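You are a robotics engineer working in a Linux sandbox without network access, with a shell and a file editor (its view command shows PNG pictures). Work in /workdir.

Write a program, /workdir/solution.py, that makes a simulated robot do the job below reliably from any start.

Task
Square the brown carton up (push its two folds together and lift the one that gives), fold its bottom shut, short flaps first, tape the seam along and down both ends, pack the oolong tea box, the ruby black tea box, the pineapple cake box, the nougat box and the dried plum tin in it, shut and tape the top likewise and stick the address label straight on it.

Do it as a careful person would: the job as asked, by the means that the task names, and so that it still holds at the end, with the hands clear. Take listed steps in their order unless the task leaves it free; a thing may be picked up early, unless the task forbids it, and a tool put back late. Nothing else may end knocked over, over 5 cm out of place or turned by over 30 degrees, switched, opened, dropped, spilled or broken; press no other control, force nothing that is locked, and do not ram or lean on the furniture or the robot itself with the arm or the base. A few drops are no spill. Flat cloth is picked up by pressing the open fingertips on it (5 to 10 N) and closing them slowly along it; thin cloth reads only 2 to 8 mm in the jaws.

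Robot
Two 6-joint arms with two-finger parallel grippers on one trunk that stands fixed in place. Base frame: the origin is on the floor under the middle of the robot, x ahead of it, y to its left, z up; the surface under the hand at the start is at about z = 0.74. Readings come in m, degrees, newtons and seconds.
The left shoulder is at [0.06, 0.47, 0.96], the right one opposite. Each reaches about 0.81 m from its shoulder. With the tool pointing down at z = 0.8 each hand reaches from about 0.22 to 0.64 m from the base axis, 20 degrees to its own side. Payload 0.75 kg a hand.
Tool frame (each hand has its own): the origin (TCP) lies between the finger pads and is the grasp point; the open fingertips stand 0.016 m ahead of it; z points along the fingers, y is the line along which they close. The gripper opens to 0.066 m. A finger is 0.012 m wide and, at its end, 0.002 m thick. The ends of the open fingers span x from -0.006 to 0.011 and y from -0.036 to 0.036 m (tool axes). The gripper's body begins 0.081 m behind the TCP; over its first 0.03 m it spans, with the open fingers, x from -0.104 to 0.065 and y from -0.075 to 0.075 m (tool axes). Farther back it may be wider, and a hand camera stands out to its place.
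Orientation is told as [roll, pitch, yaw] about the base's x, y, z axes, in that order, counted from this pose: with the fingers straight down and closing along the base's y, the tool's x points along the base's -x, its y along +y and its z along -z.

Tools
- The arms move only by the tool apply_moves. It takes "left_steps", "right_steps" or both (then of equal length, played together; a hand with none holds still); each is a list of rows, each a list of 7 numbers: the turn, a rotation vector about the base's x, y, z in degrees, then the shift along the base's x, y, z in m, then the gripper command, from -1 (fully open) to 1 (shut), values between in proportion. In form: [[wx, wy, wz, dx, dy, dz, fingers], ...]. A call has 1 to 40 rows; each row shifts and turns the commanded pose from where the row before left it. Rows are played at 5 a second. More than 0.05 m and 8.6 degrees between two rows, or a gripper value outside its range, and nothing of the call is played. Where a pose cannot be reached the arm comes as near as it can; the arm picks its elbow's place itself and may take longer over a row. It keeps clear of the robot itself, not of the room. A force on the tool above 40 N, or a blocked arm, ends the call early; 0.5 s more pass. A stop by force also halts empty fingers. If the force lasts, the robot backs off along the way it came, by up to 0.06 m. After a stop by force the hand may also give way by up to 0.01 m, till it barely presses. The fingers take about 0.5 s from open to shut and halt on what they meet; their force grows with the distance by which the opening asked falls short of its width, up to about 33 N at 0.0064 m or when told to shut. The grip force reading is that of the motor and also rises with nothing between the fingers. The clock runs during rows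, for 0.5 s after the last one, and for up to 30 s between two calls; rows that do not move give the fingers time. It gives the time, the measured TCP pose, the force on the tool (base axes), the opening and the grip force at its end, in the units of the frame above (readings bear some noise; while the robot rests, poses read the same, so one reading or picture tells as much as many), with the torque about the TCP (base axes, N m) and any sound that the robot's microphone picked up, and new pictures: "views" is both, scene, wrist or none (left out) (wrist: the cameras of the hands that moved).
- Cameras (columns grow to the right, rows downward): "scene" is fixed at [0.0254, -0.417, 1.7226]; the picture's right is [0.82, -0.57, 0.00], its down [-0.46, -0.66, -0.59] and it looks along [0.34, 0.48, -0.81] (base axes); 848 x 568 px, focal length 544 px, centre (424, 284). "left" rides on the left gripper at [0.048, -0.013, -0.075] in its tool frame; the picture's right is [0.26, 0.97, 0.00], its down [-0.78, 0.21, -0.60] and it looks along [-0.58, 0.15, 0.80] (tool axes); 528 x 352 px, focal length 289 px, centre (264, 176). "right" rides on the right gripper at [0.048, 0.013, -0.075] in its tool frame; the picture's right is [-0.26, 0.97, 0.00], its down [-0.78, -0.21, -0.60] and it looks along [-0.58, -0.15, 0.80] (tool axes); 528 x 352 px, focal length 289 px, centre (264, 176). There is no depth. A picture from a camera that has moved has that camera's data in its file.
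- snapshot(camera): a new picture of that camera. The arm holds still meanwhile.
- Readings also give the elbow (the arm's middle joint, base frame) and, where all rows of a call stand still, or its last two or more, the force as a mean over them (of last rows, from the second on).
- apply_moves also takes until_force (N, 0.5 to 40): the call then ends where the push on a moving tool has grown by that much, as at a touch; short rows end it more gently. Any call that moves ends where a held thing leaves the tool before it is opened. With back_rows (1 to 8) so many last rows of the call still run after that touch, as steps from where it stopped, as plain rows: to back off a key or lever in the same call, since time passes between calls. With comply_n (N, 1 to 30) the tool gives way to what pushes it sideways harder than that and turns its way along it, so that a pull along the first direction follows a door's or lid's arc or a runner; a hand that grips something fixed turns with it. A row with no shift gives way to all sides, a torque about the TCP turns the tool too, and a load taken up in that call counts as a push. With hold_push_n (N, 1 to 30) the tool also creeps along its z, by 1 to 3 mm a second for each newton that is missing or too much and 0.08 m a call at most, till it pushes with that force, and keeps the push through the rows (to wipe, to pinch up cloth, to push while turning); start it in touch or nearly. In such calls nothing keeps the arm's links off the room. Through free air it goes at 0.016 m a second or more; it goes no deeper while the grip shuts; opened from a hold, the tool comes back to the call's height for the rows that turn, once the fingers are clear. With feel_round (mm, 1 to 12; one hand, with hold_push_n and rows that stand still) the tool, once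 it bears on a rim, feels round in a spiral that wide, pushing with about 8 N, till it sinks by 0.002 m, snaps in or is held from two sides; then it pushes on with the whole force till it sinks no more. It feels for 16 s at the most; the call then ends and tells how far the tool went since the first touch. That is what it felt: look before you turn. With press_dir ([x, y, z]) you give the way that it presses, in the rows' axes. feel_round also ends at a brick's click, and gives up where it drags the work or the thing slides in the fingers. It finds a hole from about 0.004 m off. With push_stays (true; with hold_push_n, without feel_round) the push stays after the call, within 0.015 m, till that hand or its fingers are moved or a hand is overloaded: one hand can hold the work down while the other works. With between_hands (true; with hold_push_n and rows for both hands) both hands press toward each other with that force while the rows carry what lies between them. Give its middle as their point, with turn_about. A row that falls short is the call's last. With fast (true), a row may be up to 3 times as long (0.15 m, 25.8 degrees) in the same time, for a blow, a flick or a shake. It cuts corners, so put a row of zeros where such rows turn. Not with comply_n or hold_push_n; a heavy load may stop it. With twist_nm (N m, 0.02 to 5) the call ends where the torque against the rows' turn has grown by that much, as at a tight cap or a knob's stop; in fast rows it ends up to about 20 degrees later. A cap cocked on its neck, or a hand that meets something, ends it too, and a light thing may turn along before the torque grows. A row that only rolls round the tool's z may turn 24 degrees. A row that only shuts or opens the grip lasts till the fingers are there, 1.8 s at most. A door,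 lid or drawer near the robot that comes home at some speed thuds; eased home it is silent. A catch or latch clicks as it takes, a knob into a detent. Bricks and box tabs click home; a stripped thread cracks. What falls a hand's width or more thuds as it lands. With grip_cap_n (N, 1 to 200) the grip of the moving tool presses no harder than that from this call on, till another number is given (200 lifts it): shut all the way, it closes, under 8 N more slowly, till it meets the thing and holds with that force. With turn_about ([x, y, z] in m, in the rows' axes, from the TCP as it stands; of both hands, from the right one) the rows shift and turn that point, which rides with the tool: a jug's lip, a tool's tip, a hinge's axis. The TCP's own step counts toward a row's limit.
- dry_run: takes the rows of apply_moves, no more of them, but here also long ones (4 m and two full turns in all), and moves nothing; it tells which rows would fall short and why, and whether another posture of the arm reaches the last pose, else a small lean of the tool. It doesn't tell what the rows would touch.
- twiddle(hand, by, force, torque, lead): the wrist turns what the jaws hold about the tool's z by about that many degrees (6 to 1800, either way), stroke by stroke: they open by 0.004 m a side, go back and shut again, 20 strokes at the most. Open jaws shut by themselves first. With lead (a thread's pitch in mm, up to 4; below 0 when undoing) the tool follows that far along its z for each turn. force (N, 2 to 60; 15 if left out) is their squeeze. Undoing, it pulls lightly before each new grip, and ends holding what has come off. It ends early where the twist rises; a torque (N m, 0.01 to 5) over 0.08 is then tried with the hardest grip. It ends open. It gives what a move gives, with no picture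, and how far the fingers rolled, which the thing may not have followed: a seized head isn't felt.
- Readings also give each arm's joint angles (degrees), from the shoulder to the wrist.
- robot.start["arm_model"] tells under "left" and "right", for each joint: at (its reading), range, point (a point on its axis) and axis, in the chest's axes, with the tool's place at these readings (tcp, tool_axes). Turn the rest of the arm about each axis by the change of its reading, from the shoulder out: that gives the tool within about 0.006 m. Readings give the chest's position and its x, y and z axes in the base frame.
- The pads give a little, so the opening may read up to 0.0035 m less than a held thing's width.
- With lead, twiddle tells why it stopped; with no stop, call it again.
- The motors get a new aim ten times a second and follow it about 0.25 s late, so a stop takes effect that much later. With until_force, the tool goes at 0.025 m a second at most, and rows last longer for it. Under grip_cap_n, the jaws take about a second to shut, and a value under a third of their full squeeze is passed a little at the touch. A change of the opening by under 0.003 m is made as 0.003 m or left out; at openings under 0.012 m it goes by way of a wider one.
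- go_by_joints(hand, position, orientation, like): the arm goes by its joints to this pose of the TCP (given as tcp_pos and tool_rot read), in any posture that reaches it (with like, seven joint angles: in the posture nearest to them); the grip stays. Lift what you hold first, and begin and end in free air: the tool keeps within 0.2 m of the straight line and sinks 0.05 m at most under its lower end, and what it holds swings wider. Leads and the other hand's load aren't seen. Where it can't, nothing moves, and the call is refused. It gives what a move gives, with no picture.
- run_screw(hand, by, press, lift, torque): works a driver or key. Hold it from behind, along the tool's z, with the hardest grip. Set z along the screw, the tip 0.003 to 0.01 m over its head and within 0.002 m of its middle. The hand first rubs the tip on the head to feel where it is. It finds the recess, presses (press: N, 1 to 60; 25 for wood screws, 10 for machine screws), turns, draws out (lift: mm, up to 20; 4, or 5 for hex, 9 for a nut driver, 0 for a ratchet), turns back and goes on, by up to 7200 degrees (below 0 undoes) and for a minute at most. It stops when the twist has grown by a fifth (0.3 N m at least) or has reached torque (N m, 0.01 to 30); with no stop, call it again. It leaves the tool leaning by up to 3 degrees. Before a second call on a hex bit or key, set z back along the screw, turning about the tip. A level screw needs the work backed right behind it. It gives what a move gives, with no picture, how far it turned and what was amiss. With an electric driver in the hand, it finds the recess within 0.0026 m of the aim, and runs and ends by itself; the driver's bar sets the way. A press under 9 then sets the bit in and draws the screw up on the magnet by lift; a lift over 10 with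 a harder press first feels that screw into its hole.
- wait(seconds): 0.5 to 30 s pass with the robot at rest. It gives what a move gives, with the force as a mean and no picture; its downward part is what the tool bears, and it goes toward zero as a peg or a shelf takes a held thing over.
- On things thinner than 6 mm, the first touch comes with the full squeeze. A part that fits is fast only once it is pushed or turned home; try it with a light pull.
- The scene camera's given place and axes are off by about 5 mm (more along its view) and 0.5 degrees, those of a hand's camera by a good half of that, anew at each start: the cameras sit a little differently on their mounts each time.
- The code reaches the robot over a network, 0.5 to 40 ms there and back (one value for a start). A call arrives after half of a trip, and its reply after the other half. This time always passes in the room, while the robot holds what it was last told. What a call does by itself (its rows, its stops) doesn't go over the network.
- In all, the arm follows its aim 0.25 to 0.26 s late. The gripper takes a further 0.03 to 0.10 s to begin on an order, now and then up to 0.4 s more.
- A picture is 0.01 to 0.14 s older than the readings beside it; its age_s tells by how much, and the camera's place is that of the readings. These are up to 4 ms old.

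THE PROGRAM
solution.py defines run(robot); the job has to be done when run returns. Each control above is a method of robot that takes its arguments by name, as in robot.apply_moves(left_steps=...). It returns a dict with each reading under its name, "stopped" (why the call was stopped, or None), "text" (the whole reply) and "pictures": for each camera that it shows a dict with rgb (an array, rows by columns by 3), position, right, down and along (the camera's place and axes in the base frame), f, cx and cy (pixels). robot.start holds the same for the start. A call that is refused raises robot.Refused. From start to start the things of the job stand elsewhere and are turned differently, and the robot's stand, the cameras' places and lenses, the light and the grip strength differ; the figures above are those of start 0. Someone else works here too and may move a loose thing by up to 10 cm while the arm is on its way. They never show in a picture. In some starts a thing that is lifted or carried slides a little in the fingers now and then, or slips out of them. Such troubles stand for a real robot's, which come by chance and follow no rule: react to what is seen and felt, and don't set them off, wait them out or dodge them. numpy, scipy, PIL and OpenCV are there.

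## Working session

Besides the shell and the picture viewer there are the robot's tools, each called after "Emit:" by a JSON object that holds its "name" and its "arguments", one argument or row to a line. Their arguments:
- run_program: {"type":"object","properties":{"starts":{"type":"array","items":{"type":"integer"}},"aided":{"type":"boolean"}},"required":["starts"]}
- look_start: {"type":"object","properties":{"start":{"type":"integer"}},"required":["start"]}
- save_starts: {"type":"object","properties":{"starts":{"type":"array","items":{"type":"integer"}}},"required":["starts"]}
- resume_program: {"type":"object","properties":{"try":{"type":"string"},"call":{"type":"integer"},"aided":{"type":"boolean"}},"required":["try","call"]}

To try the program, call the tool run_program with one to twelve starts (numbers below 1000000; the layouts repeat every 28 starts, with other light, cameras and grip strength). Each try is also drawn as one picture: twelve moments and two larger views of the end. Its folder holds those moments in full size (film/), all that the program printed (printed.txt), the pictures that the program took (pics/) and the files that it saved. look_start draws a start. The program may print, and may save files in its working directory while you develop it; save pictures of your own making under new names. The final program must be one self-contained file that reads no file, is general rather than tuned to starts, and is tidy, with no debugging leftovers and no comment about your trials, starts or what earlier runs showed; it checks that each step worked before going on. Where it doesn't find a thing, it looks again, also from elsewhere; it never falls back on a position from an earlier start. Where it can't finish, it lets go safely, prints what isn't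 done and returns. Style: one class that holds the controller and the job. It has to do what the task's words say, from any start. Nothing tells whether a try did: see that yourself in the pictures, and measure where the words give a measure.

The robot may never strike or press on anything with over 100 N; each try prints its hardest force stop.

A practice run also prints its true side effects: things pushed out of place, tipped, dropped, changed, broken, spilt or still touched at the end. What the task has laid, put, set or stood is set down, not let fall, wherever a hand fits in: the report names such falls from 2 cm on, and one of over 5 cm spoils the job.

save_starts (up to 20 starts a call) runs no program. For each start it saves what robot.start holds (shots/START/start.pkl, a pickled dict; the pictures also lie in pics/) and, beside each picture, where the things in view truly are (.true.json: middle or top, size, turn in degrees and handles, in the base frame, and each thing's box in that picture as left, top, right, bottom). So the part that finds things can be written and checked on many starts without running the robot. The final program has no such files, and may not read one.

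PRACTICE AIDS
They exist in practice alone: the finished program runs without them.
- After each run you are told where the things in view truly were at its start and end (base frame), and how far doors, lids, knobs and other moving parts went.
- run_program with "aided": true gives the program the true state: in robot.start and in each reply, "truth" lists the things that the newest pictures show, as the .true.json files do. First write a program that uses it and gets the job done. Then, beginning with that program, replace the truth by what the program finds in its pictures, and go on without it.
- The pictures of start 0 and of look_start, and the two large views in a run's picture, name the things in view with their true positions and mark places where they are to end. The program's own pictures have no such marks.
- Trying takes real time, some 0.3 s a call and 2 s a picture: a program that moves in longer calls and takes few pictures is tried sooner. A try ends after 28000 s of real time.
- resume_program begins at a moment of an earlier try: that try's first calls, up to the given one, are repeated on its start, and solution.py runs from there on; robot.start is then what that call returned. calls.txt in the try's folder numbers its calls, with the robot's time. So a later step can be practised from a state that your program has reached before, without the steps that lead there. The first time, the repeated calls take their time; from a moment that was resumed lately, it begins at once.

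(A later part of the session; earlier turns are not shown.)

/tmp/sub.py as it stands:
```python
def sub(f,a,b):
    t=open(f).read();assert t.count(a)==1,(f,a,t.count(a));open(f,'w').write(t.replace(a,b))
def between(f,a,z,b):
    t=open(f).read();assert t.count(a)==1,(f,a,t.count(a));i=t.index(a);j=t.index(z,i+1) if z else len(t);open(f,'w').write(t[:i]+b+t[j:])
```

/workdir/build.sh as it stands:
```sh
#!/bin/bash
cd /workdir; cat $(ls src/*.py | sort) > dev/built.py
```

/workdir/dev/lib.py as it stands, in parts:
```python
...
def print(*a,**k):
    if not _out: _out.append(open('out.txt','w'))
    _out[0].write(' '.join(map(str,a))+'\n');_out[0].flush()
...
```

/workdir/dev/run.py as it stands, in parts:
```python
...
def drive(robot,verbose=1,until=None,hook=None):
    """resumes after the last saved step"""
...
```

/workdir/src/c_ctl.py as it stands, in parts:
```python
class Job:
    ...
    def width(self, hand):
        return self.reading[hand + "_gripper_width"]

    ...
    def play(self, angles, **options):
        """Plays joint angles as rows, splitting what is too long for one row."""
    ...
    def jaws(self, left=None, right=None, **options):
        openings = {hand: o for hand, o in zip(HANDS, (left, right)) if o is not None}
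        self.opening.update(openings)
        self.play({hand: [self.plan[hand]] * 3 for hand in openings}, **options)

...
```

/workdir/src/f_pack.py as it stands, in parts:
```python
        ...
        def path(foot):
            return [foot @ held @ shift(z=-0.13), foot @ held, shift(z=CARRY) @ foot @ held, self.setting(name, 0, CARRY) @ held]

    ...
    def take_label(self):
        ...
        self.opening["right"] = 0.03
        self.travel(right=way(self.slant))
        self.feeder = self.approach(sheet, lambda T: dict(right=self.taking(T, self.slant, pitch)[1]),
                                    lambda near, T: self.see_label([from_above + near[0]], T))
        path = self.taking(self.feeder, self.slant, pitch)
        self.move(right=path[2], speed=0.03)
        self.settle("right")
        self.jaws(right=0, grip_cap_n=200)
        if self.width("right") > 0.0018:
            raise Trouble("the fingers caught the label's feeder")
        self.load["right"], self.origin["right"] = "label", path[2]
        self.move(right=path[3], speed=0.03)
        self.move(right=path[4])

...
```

```bash
cd /workdir; for r in 097_start35 097_start38 097_start39 097_start41 097_start45 097_start47; do n=$(grep -h "take_label" runs/$r/out.txt | head -1 | sed 's/\[\([0-9]*\)\].*/\1/'); echo $r $n; python3 - <<EOF
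import re
t=open('/workdir/runs/$r/log.txt').read().split('--- ')[1:]
for c in t:
    n=int(c.split()[0])
    if $n<=n<=$n+7 and 'snapshot' not in c[:20]:
        print('  ',n,c.split('\n')[0][:60],re.findall(r'time_s: (\S+)',c),re.findall(r'right_gripper_width: (\S+)',c),re.findall(r'right_grasp_force: (\S+)',c))
EOF
done; ls runs | tail -40 | tr '\n' ' '
```

```text
097_start35 792
   792 792 apply_moves {} ['1011.0'] ['0.0297'] ['0.1']
   794 794 apply_moves {'grip_cap_n': 200} ['1012.3'] ['0.0018'] ['32.6']
   795 795 apply_moves {} ['1015.0'] ['0.0002'] ['32.9']
   797 797 apply_moves {} ['1016.2'] ['0.0002'] ['33.0']
   799 799 apply_moves {} ['1017.9'] ['0.0002'] ['32.9']
097_start38 784
   784 784 apply_moves {} ['1001.9'] ['0.0296'] ['0.0']
   786 786 apply_moves {'grip_cap_n': 200} ['1003.3'] ['0.0013'] ['32.9']
   787 787 apply_moves {} ['1006.0'] ['0.0002'] ['32.4']
   789 789 apply_moves {} ['1007.2'] ['0.0002'] ['33.0']
   791 791 apply_moves {} ['1008.9'] ['0.0002'] ['33.5']
097_start39 748
   748 748 apply_moves {} ['978.9'] ['0.0297'] ['0.0']
   750 750 apply_moves {} ['979.7'] ['0.0297'] ['0.0']
   751 751 apply_moves {} ['980.5'] ['0.0297'] ['0.1']
   752 752 apply_moves {'grip_cap_n': 200} ['981.8'] ['0.0026'] ['24.0']
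   753 753 apply_moves {} ['984.6'] ['0.0003'] ['24.7']
   755 755 apply_moves {} ['985.8'] ['0.0003'] ['23.8']
097_start41 751
   751 751 apply_moves {} ['976.2'] ['0.0293'] ['0.1']
   753 753 apply_moves {} ['977.0'] ['0.0296'] ['0.0']
   754 754 apply_moves {} ['977.7'] ['0.0304'] ['2.2']
   755 755 apply_moves {'grip_cap_n': 200} ['983.6'] ['0.0068'] ['32.6']
   756 756 apply_moves {} ['986.2'] ['0.0034'] ['33.1']
   758 758 apply_moves {} ['987.4'] ['0.0049'] ['33.0']
097_start45 725
   725 725 apply_moves {} ['927.2'] ['0.03'] ['0.1']
   727 727 apply_moves {'grip_cap_n': 200} ['928.6'] ['0.0023'] ['23.0']
   728 728 apply_moves {} ['931.3'] ['0.0004'] ['22.8']
   730 730 apply_moves {} ['932.5'] ['0.0004'] ['23.6']
   732 732 apply_moves {} ['934.2'] ['0.0004'] ['23.2']
097_start47 735
   735 735 apply_moves {} ['950.7'] ['0.0296'] ['0.1']
   737 737 apply_moves {'grip_cap_n': 200} ['952.0'] ['0.0023'] ['33.1']
   738 738 apply_moves {} ['954.8'] ['0.0004'] ['32.4']
   740 740 apply_moves {} ['956.0'] ['0.0004'] ['33.3']
   742 742 apply_moves {} ['957.7'] ['0.0004'] ['33.1']
096_start15 096_start16 096_start2 096_start24 096_start27 096_start3 096_start4 096_start5 096_start8 096_start9 097_start34 097_start35 097_start38 097_start39 097_start41 097_start45 097_start46 097_start47 097_start48 097_start49 097_start52 097_start53 098_start46 099_start53 100_start53 101_start44 101_start57 102_start57 103_start114 103_start116 103_start118 103_start121 103_start123 103_start125 103_start128 103_start132 103_start133 103_start135 103_start136 103_start137 
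```

```bash
cd /workdir; cat dev/dev.py; cat dev/simall.sh; ls dev
```

```text
import sys,os,pickle,time
sys.path.insert(0,'/workdir/dev')
from built import *
from PIL import Image
np.set_printoptions(precision=4,suppress=True,linewidth=200)
_out=[]
def log(*a):
    if not _out: _out.append(open('out.txt','w'))
    _out[0].write(' '.join(map(str,a))+'\n');_out[0].flush()
def I(a): return '('+','.join(str(int(round(x))) for x in a)+')'
FAKE=bool(os.environ.get('FAKE'))
GUN='red tape gun';GC=vec(-.1415,.0505,0);GH=vec(-.2346,.0323,0)
class Dev(Job):
    def __init__(s,robot,state=None):
        s.n=0;s.k=0;s.truth={};s.say=None;s.verbose=True
        super().__init__(robot)
        if state:
            d=pickle.load(open(state if state[0]=='/' else f'/workdir/runs/{state}.pkl','rb'));s.__dict__.update(d['job']);s.k=0;s.recs=[]
        s.lg=open('log.txt','w');s.note(robot.start)
    def note(s,r):
        if r.get('truth'): s.truth={**s.truth,**{t['name']:t for t in r['truth']}};s.fresh={t['name'] for t in r['truth']}
    def save(s,name):
        j={k:v for k,v in s.__dict__.items() if k not in('robot','lg','reading','told')}
        pickle.dump(dict(job=j,n=s.n,r={k:v for k,v in s.reading.items() if k!='pictures'},truth=s.truth),open(f'st_{name}.pkl','wb'));log('SAVED',name,'call',s.n)
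    def call(s,name,**kw):
        r=super().call(name,**kw);s.n+=1;s.note(r)
        s.lg.write(f'--- {s.n} {name} { {k:v for k,v in kw.items() if "steps" not in k} }\n{r["text"]}\n');s.lg.flush()
        ex=[l for l in r['text'].split('\n') if 'stopped' in l or 'out of reach' in l or 'sound' in l or 'heard' in l]
        if ex: log(f'  [{s.n}] !!',' | '.join(ex).replace("the force on the tool changed by as much as was asked; the commanded pose now lies on the row's line, as far along as the tool got",'TOUCH')[:220])
        return r
    def rec(s):
        for h in HANDS:
            q=s.joints(h)-s.zero[h];c=follow(h,q,[s.sent[h]])[0][0];T,ax,pt=links(h,q)
            s.__dict__.setdefault('recs',[]).append((h,q,c,np.cross(ax,T[:3,3]-pt)@s.reading[h+'_force']+ax@s.reading[h+'_wrist_torque']))
    def st(s,tag='',hands=HANDS):
        o=f'[{s.n}] {s.reading["time_s"]:.0f}s {tag} '
        for h in hands:
            d=difference(s.aim(h),s.where(h));o+=f"{h[0]}:{I(s.where(h)[:3,3]*1000)} "+(f"q{I(s.plan[h])} m{follow(h,s.plan[h],[s.aim(h)])[1]:.0f} " if FAKE else f"e{I(d[3:]*1000)} r{I(d[:3])} F{I(s.reading[h+'_force'])} w{s.width(h)*1000:.0f} ")
        log(o)
    def go(s,tag=None,**kw):
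        r=s.move(**kw);s.rec()
        if tag is not None: s.st(tag,[h for h in HANDS if kw.get(h) is not None])
        return r
    def pic(s,cam,name=''):
        r=s.call('snapshot',camera=cam);p=r['pictures'][cam];s.k+=1;name=f'p{s.k:02d}_{name}_{cam}'
        Image.fromarray(p['rgb']).save(name+'.png')
        pickle.dump(dict(pic=p,r={k:v for k,v in s.reading.items() if k!='pictures'},truth=r.get('truth'),zero=s.zero),open(name+'.pkl','wb'))
        return p
    def see(s,tag='',pic=False,cam='scene'):
        s.pic(cam) if pic else s.call('snapshot',camera=cam)
        if FAKE: return
        o='';old=s.__dict__.setdefault('told',{})
        for n,t in sorted(s.truth.items()):
            if n not in s.fresh or n==GUN or 'inside' in n: continue
            if 'now' in t:
                if abs(t['now']-old.get(n,90 if 'wall' in n else 0))>1.5: o+=f"{''.join(w[0] for w in n.replace('back','K').split()[2:])}={t['now']:.0f} ";old[n]=t['now']
            elif 'centre' in t:
                v=vec(*t['centre'],t['yaw']/1000,t.get('tilt',0)/1000)
                if n not in old and n!='brown carton': old[n]=v
                if np.abs(v-old.get(n,0)).max()>.0015: o+=f"{n.split()[-2] if 'box' in n else n.split()[-1]}{I(v*1000)} ";old[n]=v
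        o+=s.gunsay() if getattr(s,'armed',0) else ''
        if o: log('     ',tag,o)
    def truebox(s):
        """frame at the table under the standing carton's middle; x toward its back wall"""
        t=s.truth['brown carton'];B=turn(Z,t['yaw']+90);c=vec(*t['centre'])+.0768*B[:3,0]
        return shift(c[0],c[1],0)@B
    def gunpose(s,h='right'):
        t=s.truth[GUN];c=vec(*t['centre']);hd=vec(*t['handles'][0]);T=s.where(h)
        G0=(T@s.gin)[:3,:3] if getattr(s,'gin',None) is not None else np.column_stack([T[:3,2],T[:3,1],-T[:3,0]])
        vr=lambda w:Rotation.from_rotvec(w,degrees=True).as_matrix()
        def f(w):
            G=vr(w)@G0;e=wrap(np.degrees(np.arctan2(G[1,0],G[0,0]))-t['yaw'])
            return np.r_[(G@(GC-GH)-(c-hd))/.0005,(np.degrees(np.arccos(np.clip(G[2,2],-1,1)))-t['tilt'])/.4,e*np.hypot(G[0,0],G[1,0])/.4*(abs(G[2,0])<.9),w/8]
        G=vr(least_squares(f,np.zeros(3)).x)@G0;G=pose((c-G@GC+hd-G@GH)/2,G);s.gin=inverse(T)@G
        return G
    def gunsay(s):
        if FAKE or GUN not in s.fresh: return 'no gun'
        G=s.gunpose();Gi=s.gin;B=getattr(s,'B',np.eye(4));t=s.truth['brown carton']
        if abs(t.get('tilt',90)-90)<5: B=turn(Z,wrap(t['yaw']+90,180));B=shift(*(vec(*t['centre'])+.0768*B[:3,0]*(1 if getattr(s,'legs',1) else -1))[:2],0)@B
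        L=inverse(B)@G
        return f"GUN {I(L[:3,3]*1000)} phi={np.degrees(np.arctan2(-L[2,0],L[1,0])):.0f} bank={np.degrees(np.arcsin(L[2,2])):.0f} skew={np.degrees(np.arcsin(-L[1,2])):.0f} | b={np.degrees(np.arctan2(-Gi[0,0],Gi[2,0])):.0f} p={np.degrees(np.arcsin(Gi[1,0])):.1f} in{I(Gi[:3,3]*1000)}"
    def reach(s,h,goal,then=(),tag='reach'):
        qs,room=follow(h,s.plan[h],subdivide(s.aim(h),[goal,*then]))
        if room>5 and min(abs(q[4]) for q in qs[:len(subdivide(s.aim(h),[goal]))])>10: return s.go(tag,**{h:goal})
        q=max(postures(h,goal)[0],key=lambda q:follow(h,q,subdivide(goal,[goal,*then]))[1]);s.swing(h,q);s.st(tag+' by joints',[h])
def gunframe(p,phi):
    """gun pose in a carton frame for travel toward -y"""
    return pose(p,np.column_stack([vec(0,cos(phi),-sin(phi)),vec(0,sin(phi),cos(phi)),X]))

def upright(b):
    t=b.truth['brown carton inside'];return shift(*t['top'][:2],0)@turn(Z,wrap(t['yaw']+90,180))

def surveyed(robot):
    """Dev with calibration; runs the survey unless resumed right after it"""
    import glob
    if robot.start['time_s']<1:
        b=Dev(robot);views=b.survey();pickle.dump(dict(views=views,mount=b.mount,truth=b.truth),open('survey.pkl','wb'));b.save('surveyed')
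    else:
        d=find(robot,'surveyed');b=Dev(robot,d+'/st_surveyed');views=pickle.load(open(f'/workdir/runs/{d}/survey.pkl','rb'))['views']
    if not FAKE: b.calibrate(views)
    return b
def find(robot,name='*'):
    import glob
    for f in sorted(glob.glob(f'/workdir/runs/*/st_{name}.pkl'),reverse=True):
        r=pickle.load(open(f,'rb')).get('r')
        if r and abs(r['time_s']-robot.start['time_s'])<1.5 and all(np.allclose(r[h+'_tcp_pos'],robot.start[h+'_tcp_pos'],atol=5e-3) for h in HANDS):
            return f.split('/')[-2] if name!='*' else f[14:-4]
    raise Exception('no saved state')
#!/bin/bash
cd /workdir; ./build.sh; L=($@); n=$((${#L[@]}/2))
python3 dev/sim.py ${L[@]:0:$n} > /tmp/a.txt & python3 dev/sim.py ${L[@]:$n} > /tmp/b.txt; wait
cat /tmp/a.txt /tmp/b.txt | sed -E 's/open_out:[0-9]+lgoods\([3-7],rail\) //g; s/dict_values//; s/[a-z_]+:[0-9]+[lr](gun|goods|feeder)\([4-8],cam\) //g' | cut -c1-700
__pycache__
built.py
cal.py
calls.py
colors.py
dev.py
draw.py
drv_main.py
errfit.py
fake.py
gains0.pkl
grip_view.py
gtest.py
hist.py
inhand.py
inhand2.py
layouts.json
lib.py
rect.py
rolls.py
run.py
sfm.py
sfm_036.pkl
sim.py
simall.sh
steps.py
sub.py
t_turn.py
tour.py
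truth.py
vf.py
```

View /workdir/runs/103_start135/film.png

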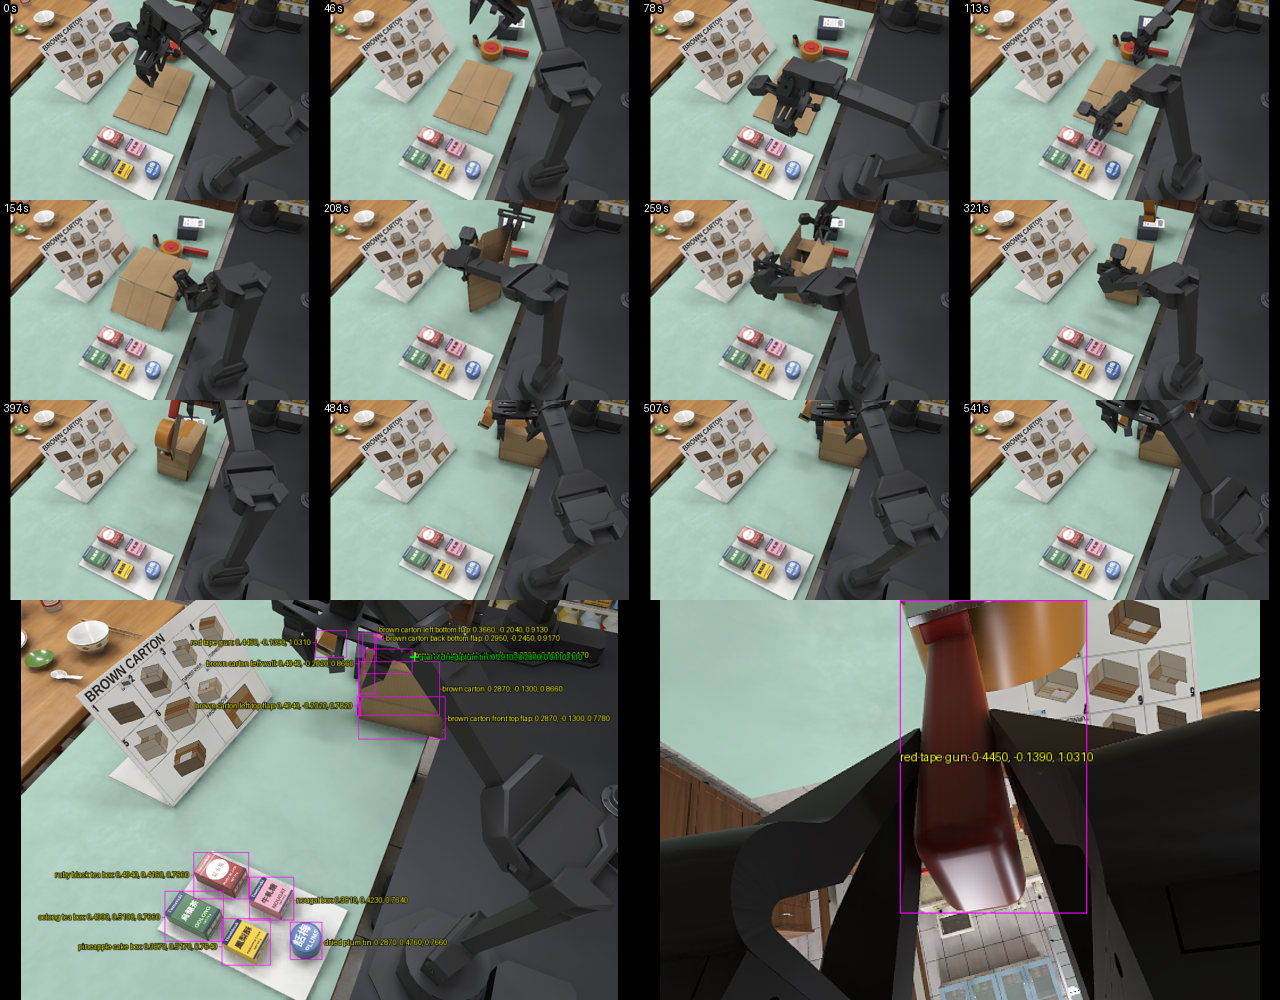

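```bash
cd /workdir; sed -n 195,296p runs/103_start135/calls.txt | awk '{printf "%s:%s:%s  ", $1,$2,substr($4,1,4)}'; echo; ls runs/103_start135/pics | tail -40 | tr '\n' ' '; cat runs/103_start135/pics/$(ls runs/103_start135/pics | grep json | tail -1)
```

```text
195:348.0:appl  196:349.7:appl  197:351.6:appl  198:356.0:appl  199:358.9:appl  200:361.5:appl  201:362.3:appl  202:364.2:appl  203:368.6:appl  204:370.3:appl  205:373.1:appl  206:374.2:appl  207:374.2:snap  208:374.3:snap  209:376.1:appl  210:376.1:snap  211:376.1:snap  212:376.2:snap  213:379.4:appl  214:382.2:appl  215:387.3:appl  216:388.0:appl  217:390.4:appl  218:391.2:go_b  219:392.3:appl  220:393.2:go_b  221:395.7:appl  222:396.9:appl  223:396.9:snap  224:396.9:snap  225:403.3:appl  226:404.1:appl  227:404.8:appl  228:405.5:appl  229:408.7:appl  230:410.0:appl  231:411.6:appl  232:413.1:appl  233:414.8:appl  234:418.8:appl  235:420.5:appl  236:422.2:appl  237:424.4:appl  238:428.3:appl  239:431.3:appl  240:433.6:appl  241:436.2:appl  242:441.1:appl  243:444.4:appl  244:445.2:go_b  245:447.2:appl  246:452.1:appl  247:455.3:appl  248:456.1:go_b  249:458.1:appl  250:462.9:appl  251:466.1:appl  252:466.9:go_b  253:468.8:appl  254:473.7:appl  255:475.5:appl  256:476.3:go_b  257:479.4:appl  258:480.2:go_b  259:483.2:appl  260:484.3:appl  261:484.4:snap  262:484.4:snap  263:487.3:appl  264:488.4:appl  265:488.4:snap  266:488.5:snap  267:494.6:appl  268:495.8:appl  269:495.8:snap  270:495.8:snap  271:501.5:appl  272:502.3:go_b  273:503.4:appl  274:504.2:go_b  275:506.2:appl  276:507.3:appl  277:507.3:snap  278:507.4:snap  279:510.2:appl  280:511.3:appl  281:511.4:snap  282:511.4:snap  283:517.8:appl  284:519.0:appl  285:519.0:snap  286:519.0:snap  287:524.7:appl  288:525.5:go_b  289:526.6:appl  290:527.5:go_b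  291:530.1:appl  292:535.0:appl  293:536.1:appl  294:536.9:go_b  295:540.1:appl  296:540.9:go_b  
207_scene.json 207_scene.png 236_left.json 236_left.png 237_scene.json 237_scene.png 239_left.json 239_left.png 240_right.json 240_right.png 241_scene.json 241_scene.png 253_left.json 253_left.png 254_scene.json 254_scene.png 294_left.json 294_left.png 295_scene.json 295_scene.png 298_left.json 298_left.png 299_scene.json 299_scene.png 302_left.json 302_left.png 303_scene.json 303_scene.png 310_left.json 310_left.png 311_scene.json 311_scene.png 314_left.json 314_left.png 315_scene.json 315_scene.png 318_left.json 318_left.png 319_scene.json 319_scene.png {"position": [0.1428, 0.7518, 1.6285], "right": [-0.9263, -0.3769, 0.0], "down": [-0.3045, 0.7484, -0.5892], "along": [0.222, -0.5457, -0.808], "f": 680.4, "cx": 424.0, "cy": 284.0, "age_s": 0.074}
```

```bash
cd /workdir; cat > /tmp/e.py <<'EOF'
import sys; sys.path.insert(0,'/workdir/dev')
from sub import *
sub('src/c_ctl.py','''self.play({hand: [self.plan[hand]] * 3 for hand in openings}, **options)''','''self.play({hand: [self.plan[hand]] * (3 if all(openings.values()) else 8) for hand in openings}, **options)''')
sub('src/f_pack.py','self.width("right") > 0.0018','self.width("right") > 0.0025')
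EOF
python3 /tmp/e.py; ./build.sh; cat > solution.py <<'EOF'
import sys; sys.path.insert(0,'/workdir/dev')
from run import *
def run(robot):
    n=int(os.getcwd().split('start')[-1])
    drive(robot,dict(opened=2,closed=2),{118:'opened',133:'opened'}.get(n,'closed'))
EOF
```

```text
(no output)
```

Emit:
{"name": "run_program", "arguments": {
  "starts": [135,114,118,133,116],
  "aided": true
}}

```text
start 135: the program ran to its end; ended at 720 s after 606 calls; force stops 10, the hardest at 55 N; side effects: none; picture: runs/104_start135/film.png
truly, at the start (base frame, m): brown carton middle [0.42, 0.205, 0.742], turned -90.0 degrees; oolong tea box middle [0.499, 0.51, 0.766], turned -94.0 degrees; brown carton inside top [0.375, 0.205, 0.818], turned -90.0 degrees; ruby black tea box middle [0.494, 0.416, 0.766], turned -94.0 degrees; pineapple cake box middle [0.387, 0.517, 0.764], turned -94.0 degrees; nougat box middle [0.381, 0.423, 0.764], turned -94.0 degrees; dried plum tin middle [0.287, 0.476, 0.766], turned -94.0 degrees; address label middle [0.392, -0.346, 0.815], turned -75.0 degrees; brown carton back bottom flap middle [0.331, 0.055, 0.751], turned to 0.0 degrees (shut 90.0, open 0.0); brown carton back wall middle [0.42, 0.055, 0.751], turned to 178.0 degrees (shut 90.0, open 0.0); red tape gun middle [0.41, -0.152, 0.769], turned 6.0 degrees; brown carton front bottom flap middle [0.331, 0.205, 0.742], turned to 0.0 degrees (shut 90.0, open 0.0); brown carton back top flap middle [0.509, 0.055, 0.751], turned to 0.0 degrees (shut 90.0, open 0.0); brown carton left bottom flap middle [0.335, 0.24, 0.748], turned to 0.0 degrees (shut 90.0, open 0.0); brown carton left wall middle [0.42, 0.24, 0.748], turned to 2.0 degrees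 (shut 90.0, open 0.0); brown carton front top flap middle [0.509, 0.205, 0.742], turned to 0.0 degrees (shut 90.0, open 0.0)
truly, at the end (base frame, m): brown carton middle [0.298, 0.064, 0.866], turned -93.0 degrees; oolong tea box middle [0.499, 0.51, 0.766], turned -94.0 degrees; brown carton inside top [0.374, 0.061, 0.911], turned -93.0 degrees; ruby black tea box middle [0.494, 0.416, 0.766], turned -94.0 degrees; pineapple cake box middle [0.387, 0.517, 0.764], turned -94.0 degrees; nougat box middle [0.381, 0.423, 0.764], turned -94.0 degrees; dried plum tin middle [0.287, 0.476, 0.766], turned -94.0 degrees; address label middle [0.392, -0.346, 0.815], turned -75.0 degrees; brown carton right bottom flap middle [0.369, -0.01, 0.913], turned to 89.9 degrees (shut 90.0, open 0.0); brown carton left bottom flap middle [0.38, 0.137, 0.913], turned to 89.9 degrees (shut 90.0, open 0.0); brown carton right wall middle [0.369, -0.048, 0.866], turned to 92.4 degrees (shut 90.0, open 0.0); brown carton left wall middle [0.38, 0.176, 0.866], turned to 92.4 degrees (shut 90.0, open 0.0); brown carton front bottom flap middle [0.336, 0.062, 0.917], turned to 90.2 degrees (shut 90.0, open 0.0); brown carton back bottom flap middle [0.413, 0.065, 0.917], turned to 90.2 degrees (shut 90.0, open 0.0); brown carton right top flap middle [0.369, -0.048, 0.782], turned to 0.3 degrees (shut 90.0, open 0.0); brown carton left top flap middle [0.38, 0.176, 0.782], turned to -0.4 degrees (shut 90.0, open 0.0)
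truly, parts that move: brown carton back bottom flap turns from 90 (shut) to 0 (open) degrees: 0 at the start, -8.6 to 90.4 on the way, 90.2 at the end; brown carton back wall turns from 90 (shut) to 0 (open) degrees: 178 at the start, 45 to 178 on the way, 87.6 at the end; brown carton front bottom flap turns from 90 (shut) to 0 (open) degrees: 0 at the start, -0.1 to 90.3 on the way, 90.2 at the end; brown carton back top flap turns from 90 (shut) to 0 (open) degrees: 0 at the start, -0.7 to 5.5 on the way, 0.2 at the end; brown carton left bottom flap turns from 90 (shut) to 0 (open) degrees: 0 at the start, -4.6 to 133.4 on the way, 89.9 at the end; brown carton left wall turns from 90 (shut) to 0 (open) degrees: 2 at the start, 2 to 135 on the way, 92.4 at the end; brown carton front top flap turns from 90 (shut) to 0 (open) degrees: 0 at the start, -1.2 to 2.1 on the way, 1 at the end; brown carton left top flap turns from 90 (shut) to 0 (open) degrees: 0 at the start, -0.4 to 0 on the way, -0.4 at the end

start 114: the program ran to its end; ended at 471 s after 365 calls; force stops 0; side effects: none; picture: runs/104_start114/film.png
truly, at the start (base frame, m): brown carton middle [0.47, 0.155, 0.742], turned -90.0 degrees; oolong tea box middle [0.55, 0.479, 0.766], turned -91.0 degrees; brown carton inside top [0.425, 0.155, 0.818], turned -90.0 degrees; ruby black tea box middle [0.548, 0.385, 0.766], turned -91.0 degrees; pineapple cake box middle [0.437, 0.481, 0.764], turned -91.0 degrees; nougat box middle [0.435, 0.387, 0.764], turned -91.0 degrees; dried plum tin middle [0.339, 0.435, 0.766], turned -91.0 degrees; address label middle [0.437, -0.394, 0.815], turned -74.0 degrees; brown carton back bottom flap middle [0.381, 0.005, 0.751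], turned to 0.0 degrees (shut 90.0, open 0.0); brown carton front bottom flap middle [0.381, 0.155, 0.742], turned to 0.0 degrees (shut 90.0, open 0.0); brown carton back wall middle [0.47, 0.005, 0.751], turned to 178.0 degrees (shut 90.0, open 0.0); brown carton left bottom flap middle [0.385, 0.19, 0.748], turned to 0.0 degrees (shut 90.0, open 0.0); brown carton left wall middle [0.47, 0.19, 0.748], turned to 2.0 degrees (shut 90.0, open 0.0); brown carton back top flap middle [0.559, 0.005, 0.751], turned to 0.0 degrees (shut 90.0, open 0.0); red tape gun middle [0.466, -0.219, 0.769], turned 4.0 degrees; brown carton front top flap middle [0.559, 0.155, 0.742], turned to 0.0 degrees (shut 90.0, open 0.0)
truly, at the end (base frame, m): brown carton middle [0.301, 0.041, 0.866], turned -93.0 degrees; oolong tea box middle [0.55, 0.479, 0.766], turned -91.0 degrees; brown carton inside top [0.378, 0.037, 0.911], turned -93.0 degrees; ruby black tea box middle [0.548, 0.385, 0.766], turned -91.0 degrees; pineapple cake box middle [0.437, 0.481, 0.764], turned -91.0 degrees; nougat box middle [0.435, 0.387, 0.764], turned -91.0 degrees; dried plum tin middle [0.339, 0.435, 0.766], turned -91.0 degrees; address label middle [0.437, -0.394, 0.815], turned -74.0 degrees; brown carton left bottom flap middle [0.384, 0.114, 0.913], turned to 89.9 degrees (shut 90.0, open 0.0); brown carton left wall middle [0.384, 0.152, 0.866], turned to 92.4 degrees (shut 90.0, open 0.0); brown carton right bottom flap middle [0.373, -0.033, 0.913], turned to 89.9 degrees (shut 90.0, open 0.0); brown carton right wall middle [0.372, -0.072, 0.866], turned to 92.4 degrees (shut 90.0, open 0.0); brown carton front bottom flap middle [0.34, 0.039, 0.917], turned to 90.2 degrees (shut 90.0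, open 0.0); brown carton back bottom flap middle [0.417, 0.041, 0.917], turned to 90.1 degrees (shut 90.0, open 0.0); brown carton left top flap middle [0.384, 0.152, 0.782], turned to -0.6 degrees (shut 90.0, open 0.0); brown carton right top flap middle [0.372, -0.071, 0.782], turned to 0.5 degrees (shut 90.0, open 0.0)
truly, parts that move: brown carton back bottom flap turns from 90 (shut) to 0 (open) degrees: 0 at the start, -8.9 to 90.3 on the way, 90.1 at the end; brown carton front bottom flap turns from 90 (shut) to 0 (open) degrees: 0 at the start, -0.7 to 90.3 on the way, 90.2 at the end; brown carton back wall turns from 90 (shut) to 0 (open) degrees: 178 at the start, 45 to 178 on the way, 87.6 at the end; brown carton left bottom flap turns from 90 (shut) to 0 (open) degrees: 0 at the start, -5.7 to 133.9 on the way, 89.9 at the end; brown carton left wall turns from 90 (shut) to 0 (open) degrees: 2 at the start, 2 to 135 on the way, 92.4 at the end; brown carton back top flap turns from 90 (shut) to 0 (open) degrees: 0 at the start, 0 to 3.1 on the way, 0.6 at the end; brown carton front top flap turns from 90 (shut) to 0 (open) degrees: 0 at the start, -0.8 to 1.4 on the way, 0.7 at the end; brown carton right bottom flap turns from 90 (shut) to 0 (open) degrees: -0 at the start, -3.6 to 133.9 on the way, 89.9 at the end

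start 118: the program ran to its end; ended at 139 s after 107 calls; force stops 0; side effects: none; picture: runs/104_start118/film.png
truly, at the start (base frame, m): brown carton middle [0.47, 0.005, 0.742], turned -90.0 degrees; oolong tea box middle [0.559, 0.295, 0.766], turned -102.0 degrees; brown carton inside top [0.425, 0.005, 0.818], turned -90.0 degrees; ruby black tea box middle [0.539, 0.203, 0.766], turned -102.0 degrees; pineapple cake box middle [0.449, 0.319, 0.764], turned -102.0 degrees; nougat box middle [0.429, 0.227, 0.764], turned -102.0 degrees; dried plum tin middle [0.344, 0.293, 0.766], turned -102.0 degrees; address label middle [0.396, -0.529, 0.815], turned -98.0 degrees; brown carton back bottom flap middle [0.381, -0.145, 0.751], turned to 0.0 degrees (shut 90.0, open 0.0); brown carton front bottom flap middle [0.381, 0.005, 0.742], turned to 0.0 degrees (shut 90.0, open 0.0); brown carton back wall middle [0.47, -0.145, 0.751], turned to 178.0 degrees (shut 90.0, open 0.0); brown carton left bottom flap middle [0.385, 0.04, 0.748], turned to 0.0 degrees (shut 90.0, open 0.0); brown carton left wall middle [0.47, 0.04, 0.748], turned to 2.0 degrees (shut 90.0, open 0.0); brown carton back top flap middle [0.559, -0.145, 0.751], turned to 0.0 degrees (shut 90.0, open 0.0); brown carton front top flap middle [0.559, 0.005, 0.742], turned to 0.0 degrees (shut 90.0, open 0.0); brown carton left top flap middle [0.555, 0.04, 0.748], turned to 0.0 degrees (shut 90.0, open 0.0)
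truly, at the end (base frame, m): brown carton middle [0.488, -0.006, 0.742], turned -93.0 degrees; oolong tea box middle [0.559, 0.295, 0.766], turned -102.0 degrees; brown carton inside top [0.444, -0.004, 0.818], turned -93.0 degrees; ruby black tea box middle [0.539, 0.203, 0.766], turned -102.0 degrees; pineapple cake box middle [0.449, 0.319, 0.764], turned -102.0 degrees; nougat box middle [0.429, 0.227, 0.764], turned -102.0 degrees; dried plum tin middle [0.344, 0.293, 0.766], turned -102.0 degrees; address label middle [0.396, -0.529, 0.815], turned -98.0 degrees; brown carton back bottom flap middle [0.394, -0.111, 0.848], turned to 0.0 degrees (shut 90.0, open 0.0); brown carton back wall middle [0.482, -0.116, 0.848], turned to 137.1 degrees (shut 90.0, open 0.0); brown carton left bottom flap middle [0.407, 0.055, 0.796], turned to 0.0 degrees (shut 90.0, open 0.0); brown carton right bottom flap middle [0.394, -0.167, 0.793], turned to 0.3 degrees (shut 90.0, open 0.0); brown carton right wall middle [0.479, -0.172, 0.793], turned to 42.9 degrees (shut 90.0, open 0.0); brown carton back top flap middle [0.571, -0.121, 0.848], turned to 0.0 degrees (shut 90.0, open 0.0); brown carton left wall middle [0.492, 0.05, 0.796], turned to 42.9 degrees (shut 90.0, open 0.0); brown carton right top flap middle [0.564, -0.177, 0.793], turned to -0.0 degrees (shut 90.0, open 0.0)
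truly, parts that move: brown carton back bottom flap turns from 90 (shut) to 0 (open) degrees: 0 at the start, 0 to 0 on the way, 0 at the end; brown carton front bottom flap turns from 90 (shut) to 0 (open) degrees: 0 at the start, 0 to 0.7 on the way, 0.6 at the end; brown carton back wall turns from 90 (shut) to 0 (open) degrees: 178 at the start, 74.9 to 178 on the way, 137.1 at the end; brown carton left bottom flap turns from 90 (shut) to 0 (open) degrees: 0 at the start, 0 to 0 on the way, 0 at the end; brown carton left wall turns from 90 (shut) to 0 (open) degrees: 2 at the start, 2 to 105.1 on the way, 42.9 at the end; brown carton back top flap turns from 90 (shut) to 0 (open) degrees: 0 at the start, 0 to 0 on the way, 0 at the end; brown carton front top flap turns from 90 (shut) to 0 (open) degrees: 0 at the start, 0 to 0 on the way, -0 at the end; brown carton left top flap turns from 90 (shut) to 0 (open) degrees: 0 at the start, 0 to 0 on the way, 0 at the end

start 133: the program ran to its end; ended at 197 s after 198 calls; force stops 0; side effects: none; picture: runs/104_start133/film.png
truly, at the start (base frame, m): brown carton middle [0.52, 0.155, 0.742], turned -90.0 degrees; oolong tea box middle [0.586, 0.452, 0.766], turned -90.0 degrees; brown carton inside top [0.475, 0.155, 0.818], turned -90.0 degrees; ruby black tea box middle [0.587, 0.358, 0.766], turned -90.0 degrees; pineapple cake box middle [0.473, 0.451, 0.764], turned -90.0 degrees; nougat box middle [0.474, 0.357, 0.764], turned -90.0 degrees; dried plum tin middle [0.377, 0.404, 0.766], turned -90.0 degrees; address label middle [0.484, -0.391, 0.815], turned -84.0 degrees; brown carton back bottom flap middle [0.431, 0.005, 0.751], turned to 0.0 degrees (shut 90.0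, open 0.0); brown carton front bottom flap middle [0.431, 0.155, 0.742], turned to 0.0 degrees (shut 90.0, open 0.0); brown carton left bottom flap middle [0.435, 0.19, 0.748], turned to 0.0 degrees (shut 90.0, open 0.0); brown carton back wall middle [0.52, 0.005, 0.751], turned to 178.0 degrees (shut 90.0, open 0.0); white parts board middle [0.489, 0.404, 0.743], turned -90.0 degrees; brown carton left wall middle [0.52, 0.19, 0.748], turned to 2.0 degrees (shut 90.0, open 0.0); brown carton back top flap middle [0.609, 0.005, 0.751], turned to 0.0 degrees (shut 90.0, open 0.0); red tape gun middle [0.506, -0.223, 0.769], turned 2.0 degrees
truly, at the end (base frame, m): brown carton middle [0.531, 0.168, 0.742], turned -95.0 degrees; oolong tea box middle [0.586, 0.452, 0.766], turned -90.0 degrees; brown carton inside top [0.487, 0.172, 0.818], turned -95.0 degrees; ruby black tea box middle [0.587, 0.358, 0.766], turned -90.0 degrees; pineapple cake box middle [0.473, 0.451, 0.764], turned -90.0 degrees; nougat box middle [0.474, 0.364, 0.764], turned -91.0 degrees; dried plum tin middle [0.377, 0.404, 0.766], turned -90.0 degrees; address label middle [0.484, -0.391, 0.815], turned -84.0 degrees; brown carton back bottom flap middle [0.434, 0.068, 0.85], turned to 0.1 degrees (shut 90.0, open 0.0); brown carton left bottom flap middle [0.451, 0.232, 0.797], turned to 0.0 degrees (shut 90.0, open 0.0); brown carton back wall middle [0.523, 0.061, 0.85], turned to 135.9 degrees (shut 90.0, open 0.0); red tape gun middle [0.506, -0.223, 0.769], turned 2.0 degrees; brown carton right bottom flap middle [0.434, 0.01, 0.794], turned to -0.0 degrees (shut 90.0, open 0.0); brown carton right wall middle [0.518, 0.003, 0.795], turned to 44.1 degrees (shut 90.0, open 0.0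); brown carton left wall middle [0.536, 0.225, 0.797], turned to 44.1 degrees (shut 90.0, open 0.0); brown carton back top flap middle [0.611, 0.054, 0.85], turned to 0.0 degrees (shut 90.0, open 0.0)
truly, parts that move: brown carton back bottom flap turns from 90 (shut) to 0 (open) degrees: 0 at the start, 0 to 0.1 on the way, 0.1 at the end; brown carton front bottom flap turns from 90 (shut) to 0 (open) degrees: 0 at the start, 0 to 0.2 on the way, 0.2 at the end; brown carton left bottom flap turns from 90 (shut) to 0 (open) degrees: 0 at the start, 0 to 0 on the way, 0 at the end; brown carton back wall turns from 90 (shut) to 0 (open) degrees: 178 at the start, 74.4 to 178 on the way, 135.9 at the end; brown carton left wall turns from 90 (shut) to 0 (open) degrees: 2 at the start, 2 to 105.6 on the way, 44.1 at the end; brown carton back top flap turns from 90 (shut) to 0 (open) degrees: 0 at the start, 0 to 0 on the way, 0 at the end; brown carton right bottom flap turns from 90 (shut) to 0 (open) degrees: -0 at the start, -0 to -0 on the way, -0 at the end; brown carton right wall turns from 90 (shut) to 0 (open) degrees: 2 at the start, 2 to 105.6 on the way, 44.1 at the end

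start 116: the program ran to its end; ended at 460 s after 359 calls; force stops 0; side effects: none; picture: runs/104_start116/film.png
truly, at the start (base frame, m): brown carton middle [0.47, 0.005, 0.742], turned -90.0 degrees; oolong tea box middle [0.558, 0.325, 0.766], turned -77.0 degrees; brown carton inside top [0.425, 0.005, 0.818], turned -90.0 degrees; ruby black tea box middle [0.578, 0.233, 0.766], turned -77.0 degrees; pineapple cake box middle [0.447, 0.3, 0.764], turned -77.0 degrees; nougat box middle [0.468, 0.208, 0.764], turned -77.0 degrees; dried plum tin middle [0.363, 0.233, 0.766], turned -77.0 degrees; address label middle [0.474, -0.527, 0.815], turned -101.0 degrees; brown carton left bottom flap middle [0.385, 0.04, 0.748], turned to 0.0 degrees (shut 90.0, open 0.0); brown carton back bottom flap middle [0.381, -0.145, 0.751], turned to 0.0 degrees (shut 90.0, open 0.0); brown carton front bottom flap middle [0.381, 0.005, 0.742], turned to 0.0 degrees (shut 90.0, open 0.0); white parts board middle [0.472, 0.258, 0.743], turned -77.0 degrees; brown carton left wall middle [0.47, 0.04, 0.748], turned to 2.0 degrees (shut 90.0, open 0.0); brown carton back wall middle [0.47, -0.145, 0.751], turned to 178.0 degrees (shut 90.0, open 0.0); brown carton left top flap middle [0.555, 0.04, 0.748], turned to 0.0 degrees (shut 90.0, open 0.0); brown carton front top flap middle [0.559, 0.005, 0.742], turned to 0.0 degrees (shut 90.0, open 0.0)
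truly, at the end (base frame, m): brown carton middle [0.307, 0.012, 0.866], turned -93.0 degrees; oolong tea box middle [0.558, 0.325, 0.766], turned -77.0 degrees; brown carton inside top [0.384, 0.008, 0.911], turned -93.0 degrees; ruby black tea box middle [0.578, 0.233, 0.766], turned -77.0 degrees; pineapple cake box middle [0.447, 0.3, 0.764], turned -77.0 degrees; nougat box middle [0.468, 0.208, 0.764], turned -77.0 degrees; dried plum tin middle [0.363, 0.233, 0.766], turned -77.0 degrees; address label middle [0.474, -0.527, 0.815], turned -101.0 degrees; brown carton left bottom flap middle [0.389, 0.085, 0.913], turned to 89.9 degrees (shut 90.0, open 0.0); brown carton left wall middle [0.389, 0.123, 0.866], turned to 92.4 degrees (shut 90.0, open 0.0); brown carton right bottom flap middle [0.378, -0.062, 0.913], turned to 89.9 degrees (shut 90.0, open 0.0); brown carton right wall middle [0.378, -0.101, 0.866], turned to 92.4 degrees (shut 90.0, open 0.0); brown carton front bottom flap middle [0.345, 0.01, 0.917], turned to 90.3 degrees (shut 90.0, open 0.0); brown carton back bottom flap middle [0.422, 0.012, 0.917], turned to 90.2 degrees (shut 90.0, open 0.0); brown carton left top flap middle [0.389, 0.123, 0.782], turned to -0.3 degrees (shut 90.0, open 0.0); brown carton right top flap middle [0.378, -0.101, 0.782], turned to -0.8 degrees (shut 90.0, open 0.0)
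truly, parts that move: brown carton left bottom flap turns from 90 (shut) to 0 (open) degrees: 0 at the start, -7.3 to 134 on the way, 89.9 at the end; brown carton back bottom flap turns from 90 (shut) to 0 (open) degrees: 0 at the start, -7.7 to 90.3 on the way, 90.2 at the end; brown carton front bottom flap turns from 90 (shut) to 0 (open) degrees: 0 at the start, 0 to 90.3 on the way, 90.3 at the end; brown carton left wall turns from 90 (shut) to 0 (open) degrees: 2 at the start, 2 to 135 on the way, 92.4 at the end; brown carton back wall turns from 90 (shut) to 0 (open) degrees: 178 at the start, 45 to 178 on the way, 87.6 at the end; brown carton left top flap turns from 90 (shut) to 0 (open) degrees: 0 at the start, -0.4 to 0 on the way, -0.3 at the end; brown carton front top flap turns from 90 (shut) to 0 (open) degrees: 0 at the start, -1.4 to 1.2 on the way, 0.9 at the end; brown carton right bottom flap turns from 90 (shut) to 0 (open) degrees: -0 at the start, -7.6 to 133.5 on the way, 89.9 at the end
```

```bash
cd /workdir; grep -nE "FAILED|^#|   taped|SAVED" runs/104_*/out.txt | cut -c6-210
```

```text
104_start114/out.txt:8:SAVED ready call 34
104_start114/out.txt:67:SAVED opened call 113
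104_start114/out.txt:75:SAVED stood call 124
104_start114/out.txt:91:SAVED square call 153
104_start114/out.txt:125:SAVED folded call 200
104_start114/out.txt:248:   taped ####### ########################### .......
104_start114/out.txt:281:   taped ####### ########################### #######
104_start114/out.txt:282:SAVED closed call 365
104_start116/out.txt:8:SAVED ready call 34
104_start116/out.txt:62:SAVED opened call 102
104_start116/out.txt:83:# trying again: the carton is not to be seen
104_start116/out.txt:84:#   line [1688, 1070, 907, 861]
104_start116/out.txt:93:SAVED stood call 133
104_start116/out.txt:101:SAVED square call 146
104_start116/out.txt:138:SAVED folded call 194
104_start116/out.txt:262:   taped ####### ########################### .......
104_start116/out.txt:294:   taped ####### ########################### #######
104_start116/out.txt:295:SAVED closed call 359
104_start118/out.txt:7:SAVED ready call 34
104_start118/out.txt:64:SAVED opened call 107
104_start133/out.txt:8:SAVED ready call 34
104_start133/out.txt:52:# trying again: the carton did not give
104_start133/out.txt:53:#   line [1688, 1022]
104_start133/out.txt:113:SAVED opened call 198
104_start135/out.txt:15:SAVED ready call 41
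104_start135/out.txt:44:# trying again: the carton did not give
104_start135/out.txt:45:#   line [1688, 1022]
104_start135/out.txt:101:SAVED opened call 173
104_start135/out.txt:109:SAVED stood call 184
104_start135/out.txt:118:SAVED square call 198
104_start135/out.txt:155:SAVED folded call 248
104_start135/out.txt:247:# trying again: stopped in row 1 (right hand): the force on the tool passed its limit at 43 N (the readings are from after the stop); the commanded pose is now the measured one
104_start135/out.txt:248:#   line [1688, 1402, 1359, 1288, 699, 686]
104_start135/out.txt:282:# trying again: stopped in row 20 (right hand): the force on the tool passed its limit at 49 N (the readings are from after the stop); the commanded pose is now the measured one
104_start135/out.txt:283:#   line [1688, 1236, 1265, 655, 686]
104_start135/out.txt:289:# trying again: stopped in row 21 (right hand): the force on the tool passed its limit at 54 N (the readings are from after the stop); the commanded pose is now the measured one
104_start135/out.txt:290:#   line [1688, 1236, 1265, 655, 686]
104_start135/out.txt:296:# trying again: stopped in row 20 (right hand): the force on the tool passed its limit at 50 N (the readings are from after the stop); the commanded pose is now the measured one
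104_start135/out.txt:297:#   line [1688, 1236, 1265, 655, 686]
104_start135/out.txt:303:# trying again: stopped in row 20 (right hand): the force on the tool passed its limit at 53 N (the readings are from after the stop); the commanded pose is now the measured one
104_start135/out.txt:304:#   line [1688, 1396, 1688, 1236, 1265, 655, 686]
104_start135/out.txt:314:# trying again: stopped in row 20 (right hand): the force on the tool passed its limit at 52 N (the readings are from after the stop); the commanded pose is now the measured one
104_start135/out.txt:315:#   line [1688, 1236, 1265, 655, 686]
104_start135/out.txt:321:# trying again: stopped in row 20 (right hand): the force on the tool passed its limit at 55 N (the readings are from after the stop); the commanded pose is now the measured one
104_start135/out.txt:322:#   line [1688, 1236, 1265, 655, 686]
104_start135/out.txt:328:# trying again: stopped in row 21 (right hand): the force on the tool passed its limit at 55 N (the readings are from after the stop); the commanded pose is now the measured one
104_start135/out.txt:329:#   line [1688, 1236, 1265, 655, 686]
104_start135/out.txt:335:# trying again: stopped in row 20 (right hand): the force on the tool passed its limit at 52 N (the readings are from after the stop); the commanded pose is now the measured one
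104_start135/out.txt:336:#   line [1688, 1396, 1688, 1236, 1265, 655, 686]
104_start135/out.txt:346:# trying again: stopped in row 20 (right hand): the force on the tool passed its limit at 54 N (the readings are from after the stop); the commanded pose is now the measured one
104_start135/out.txt:347:#   line [1688, 1236, 1265, 655, 686]
104_start135/out.txt:431:   taped ####### ########################### .......
104_start135/out.txt:464:   taped ####### ########################### #######
104_start135/out.txt:465:SAVED closed call 606
```

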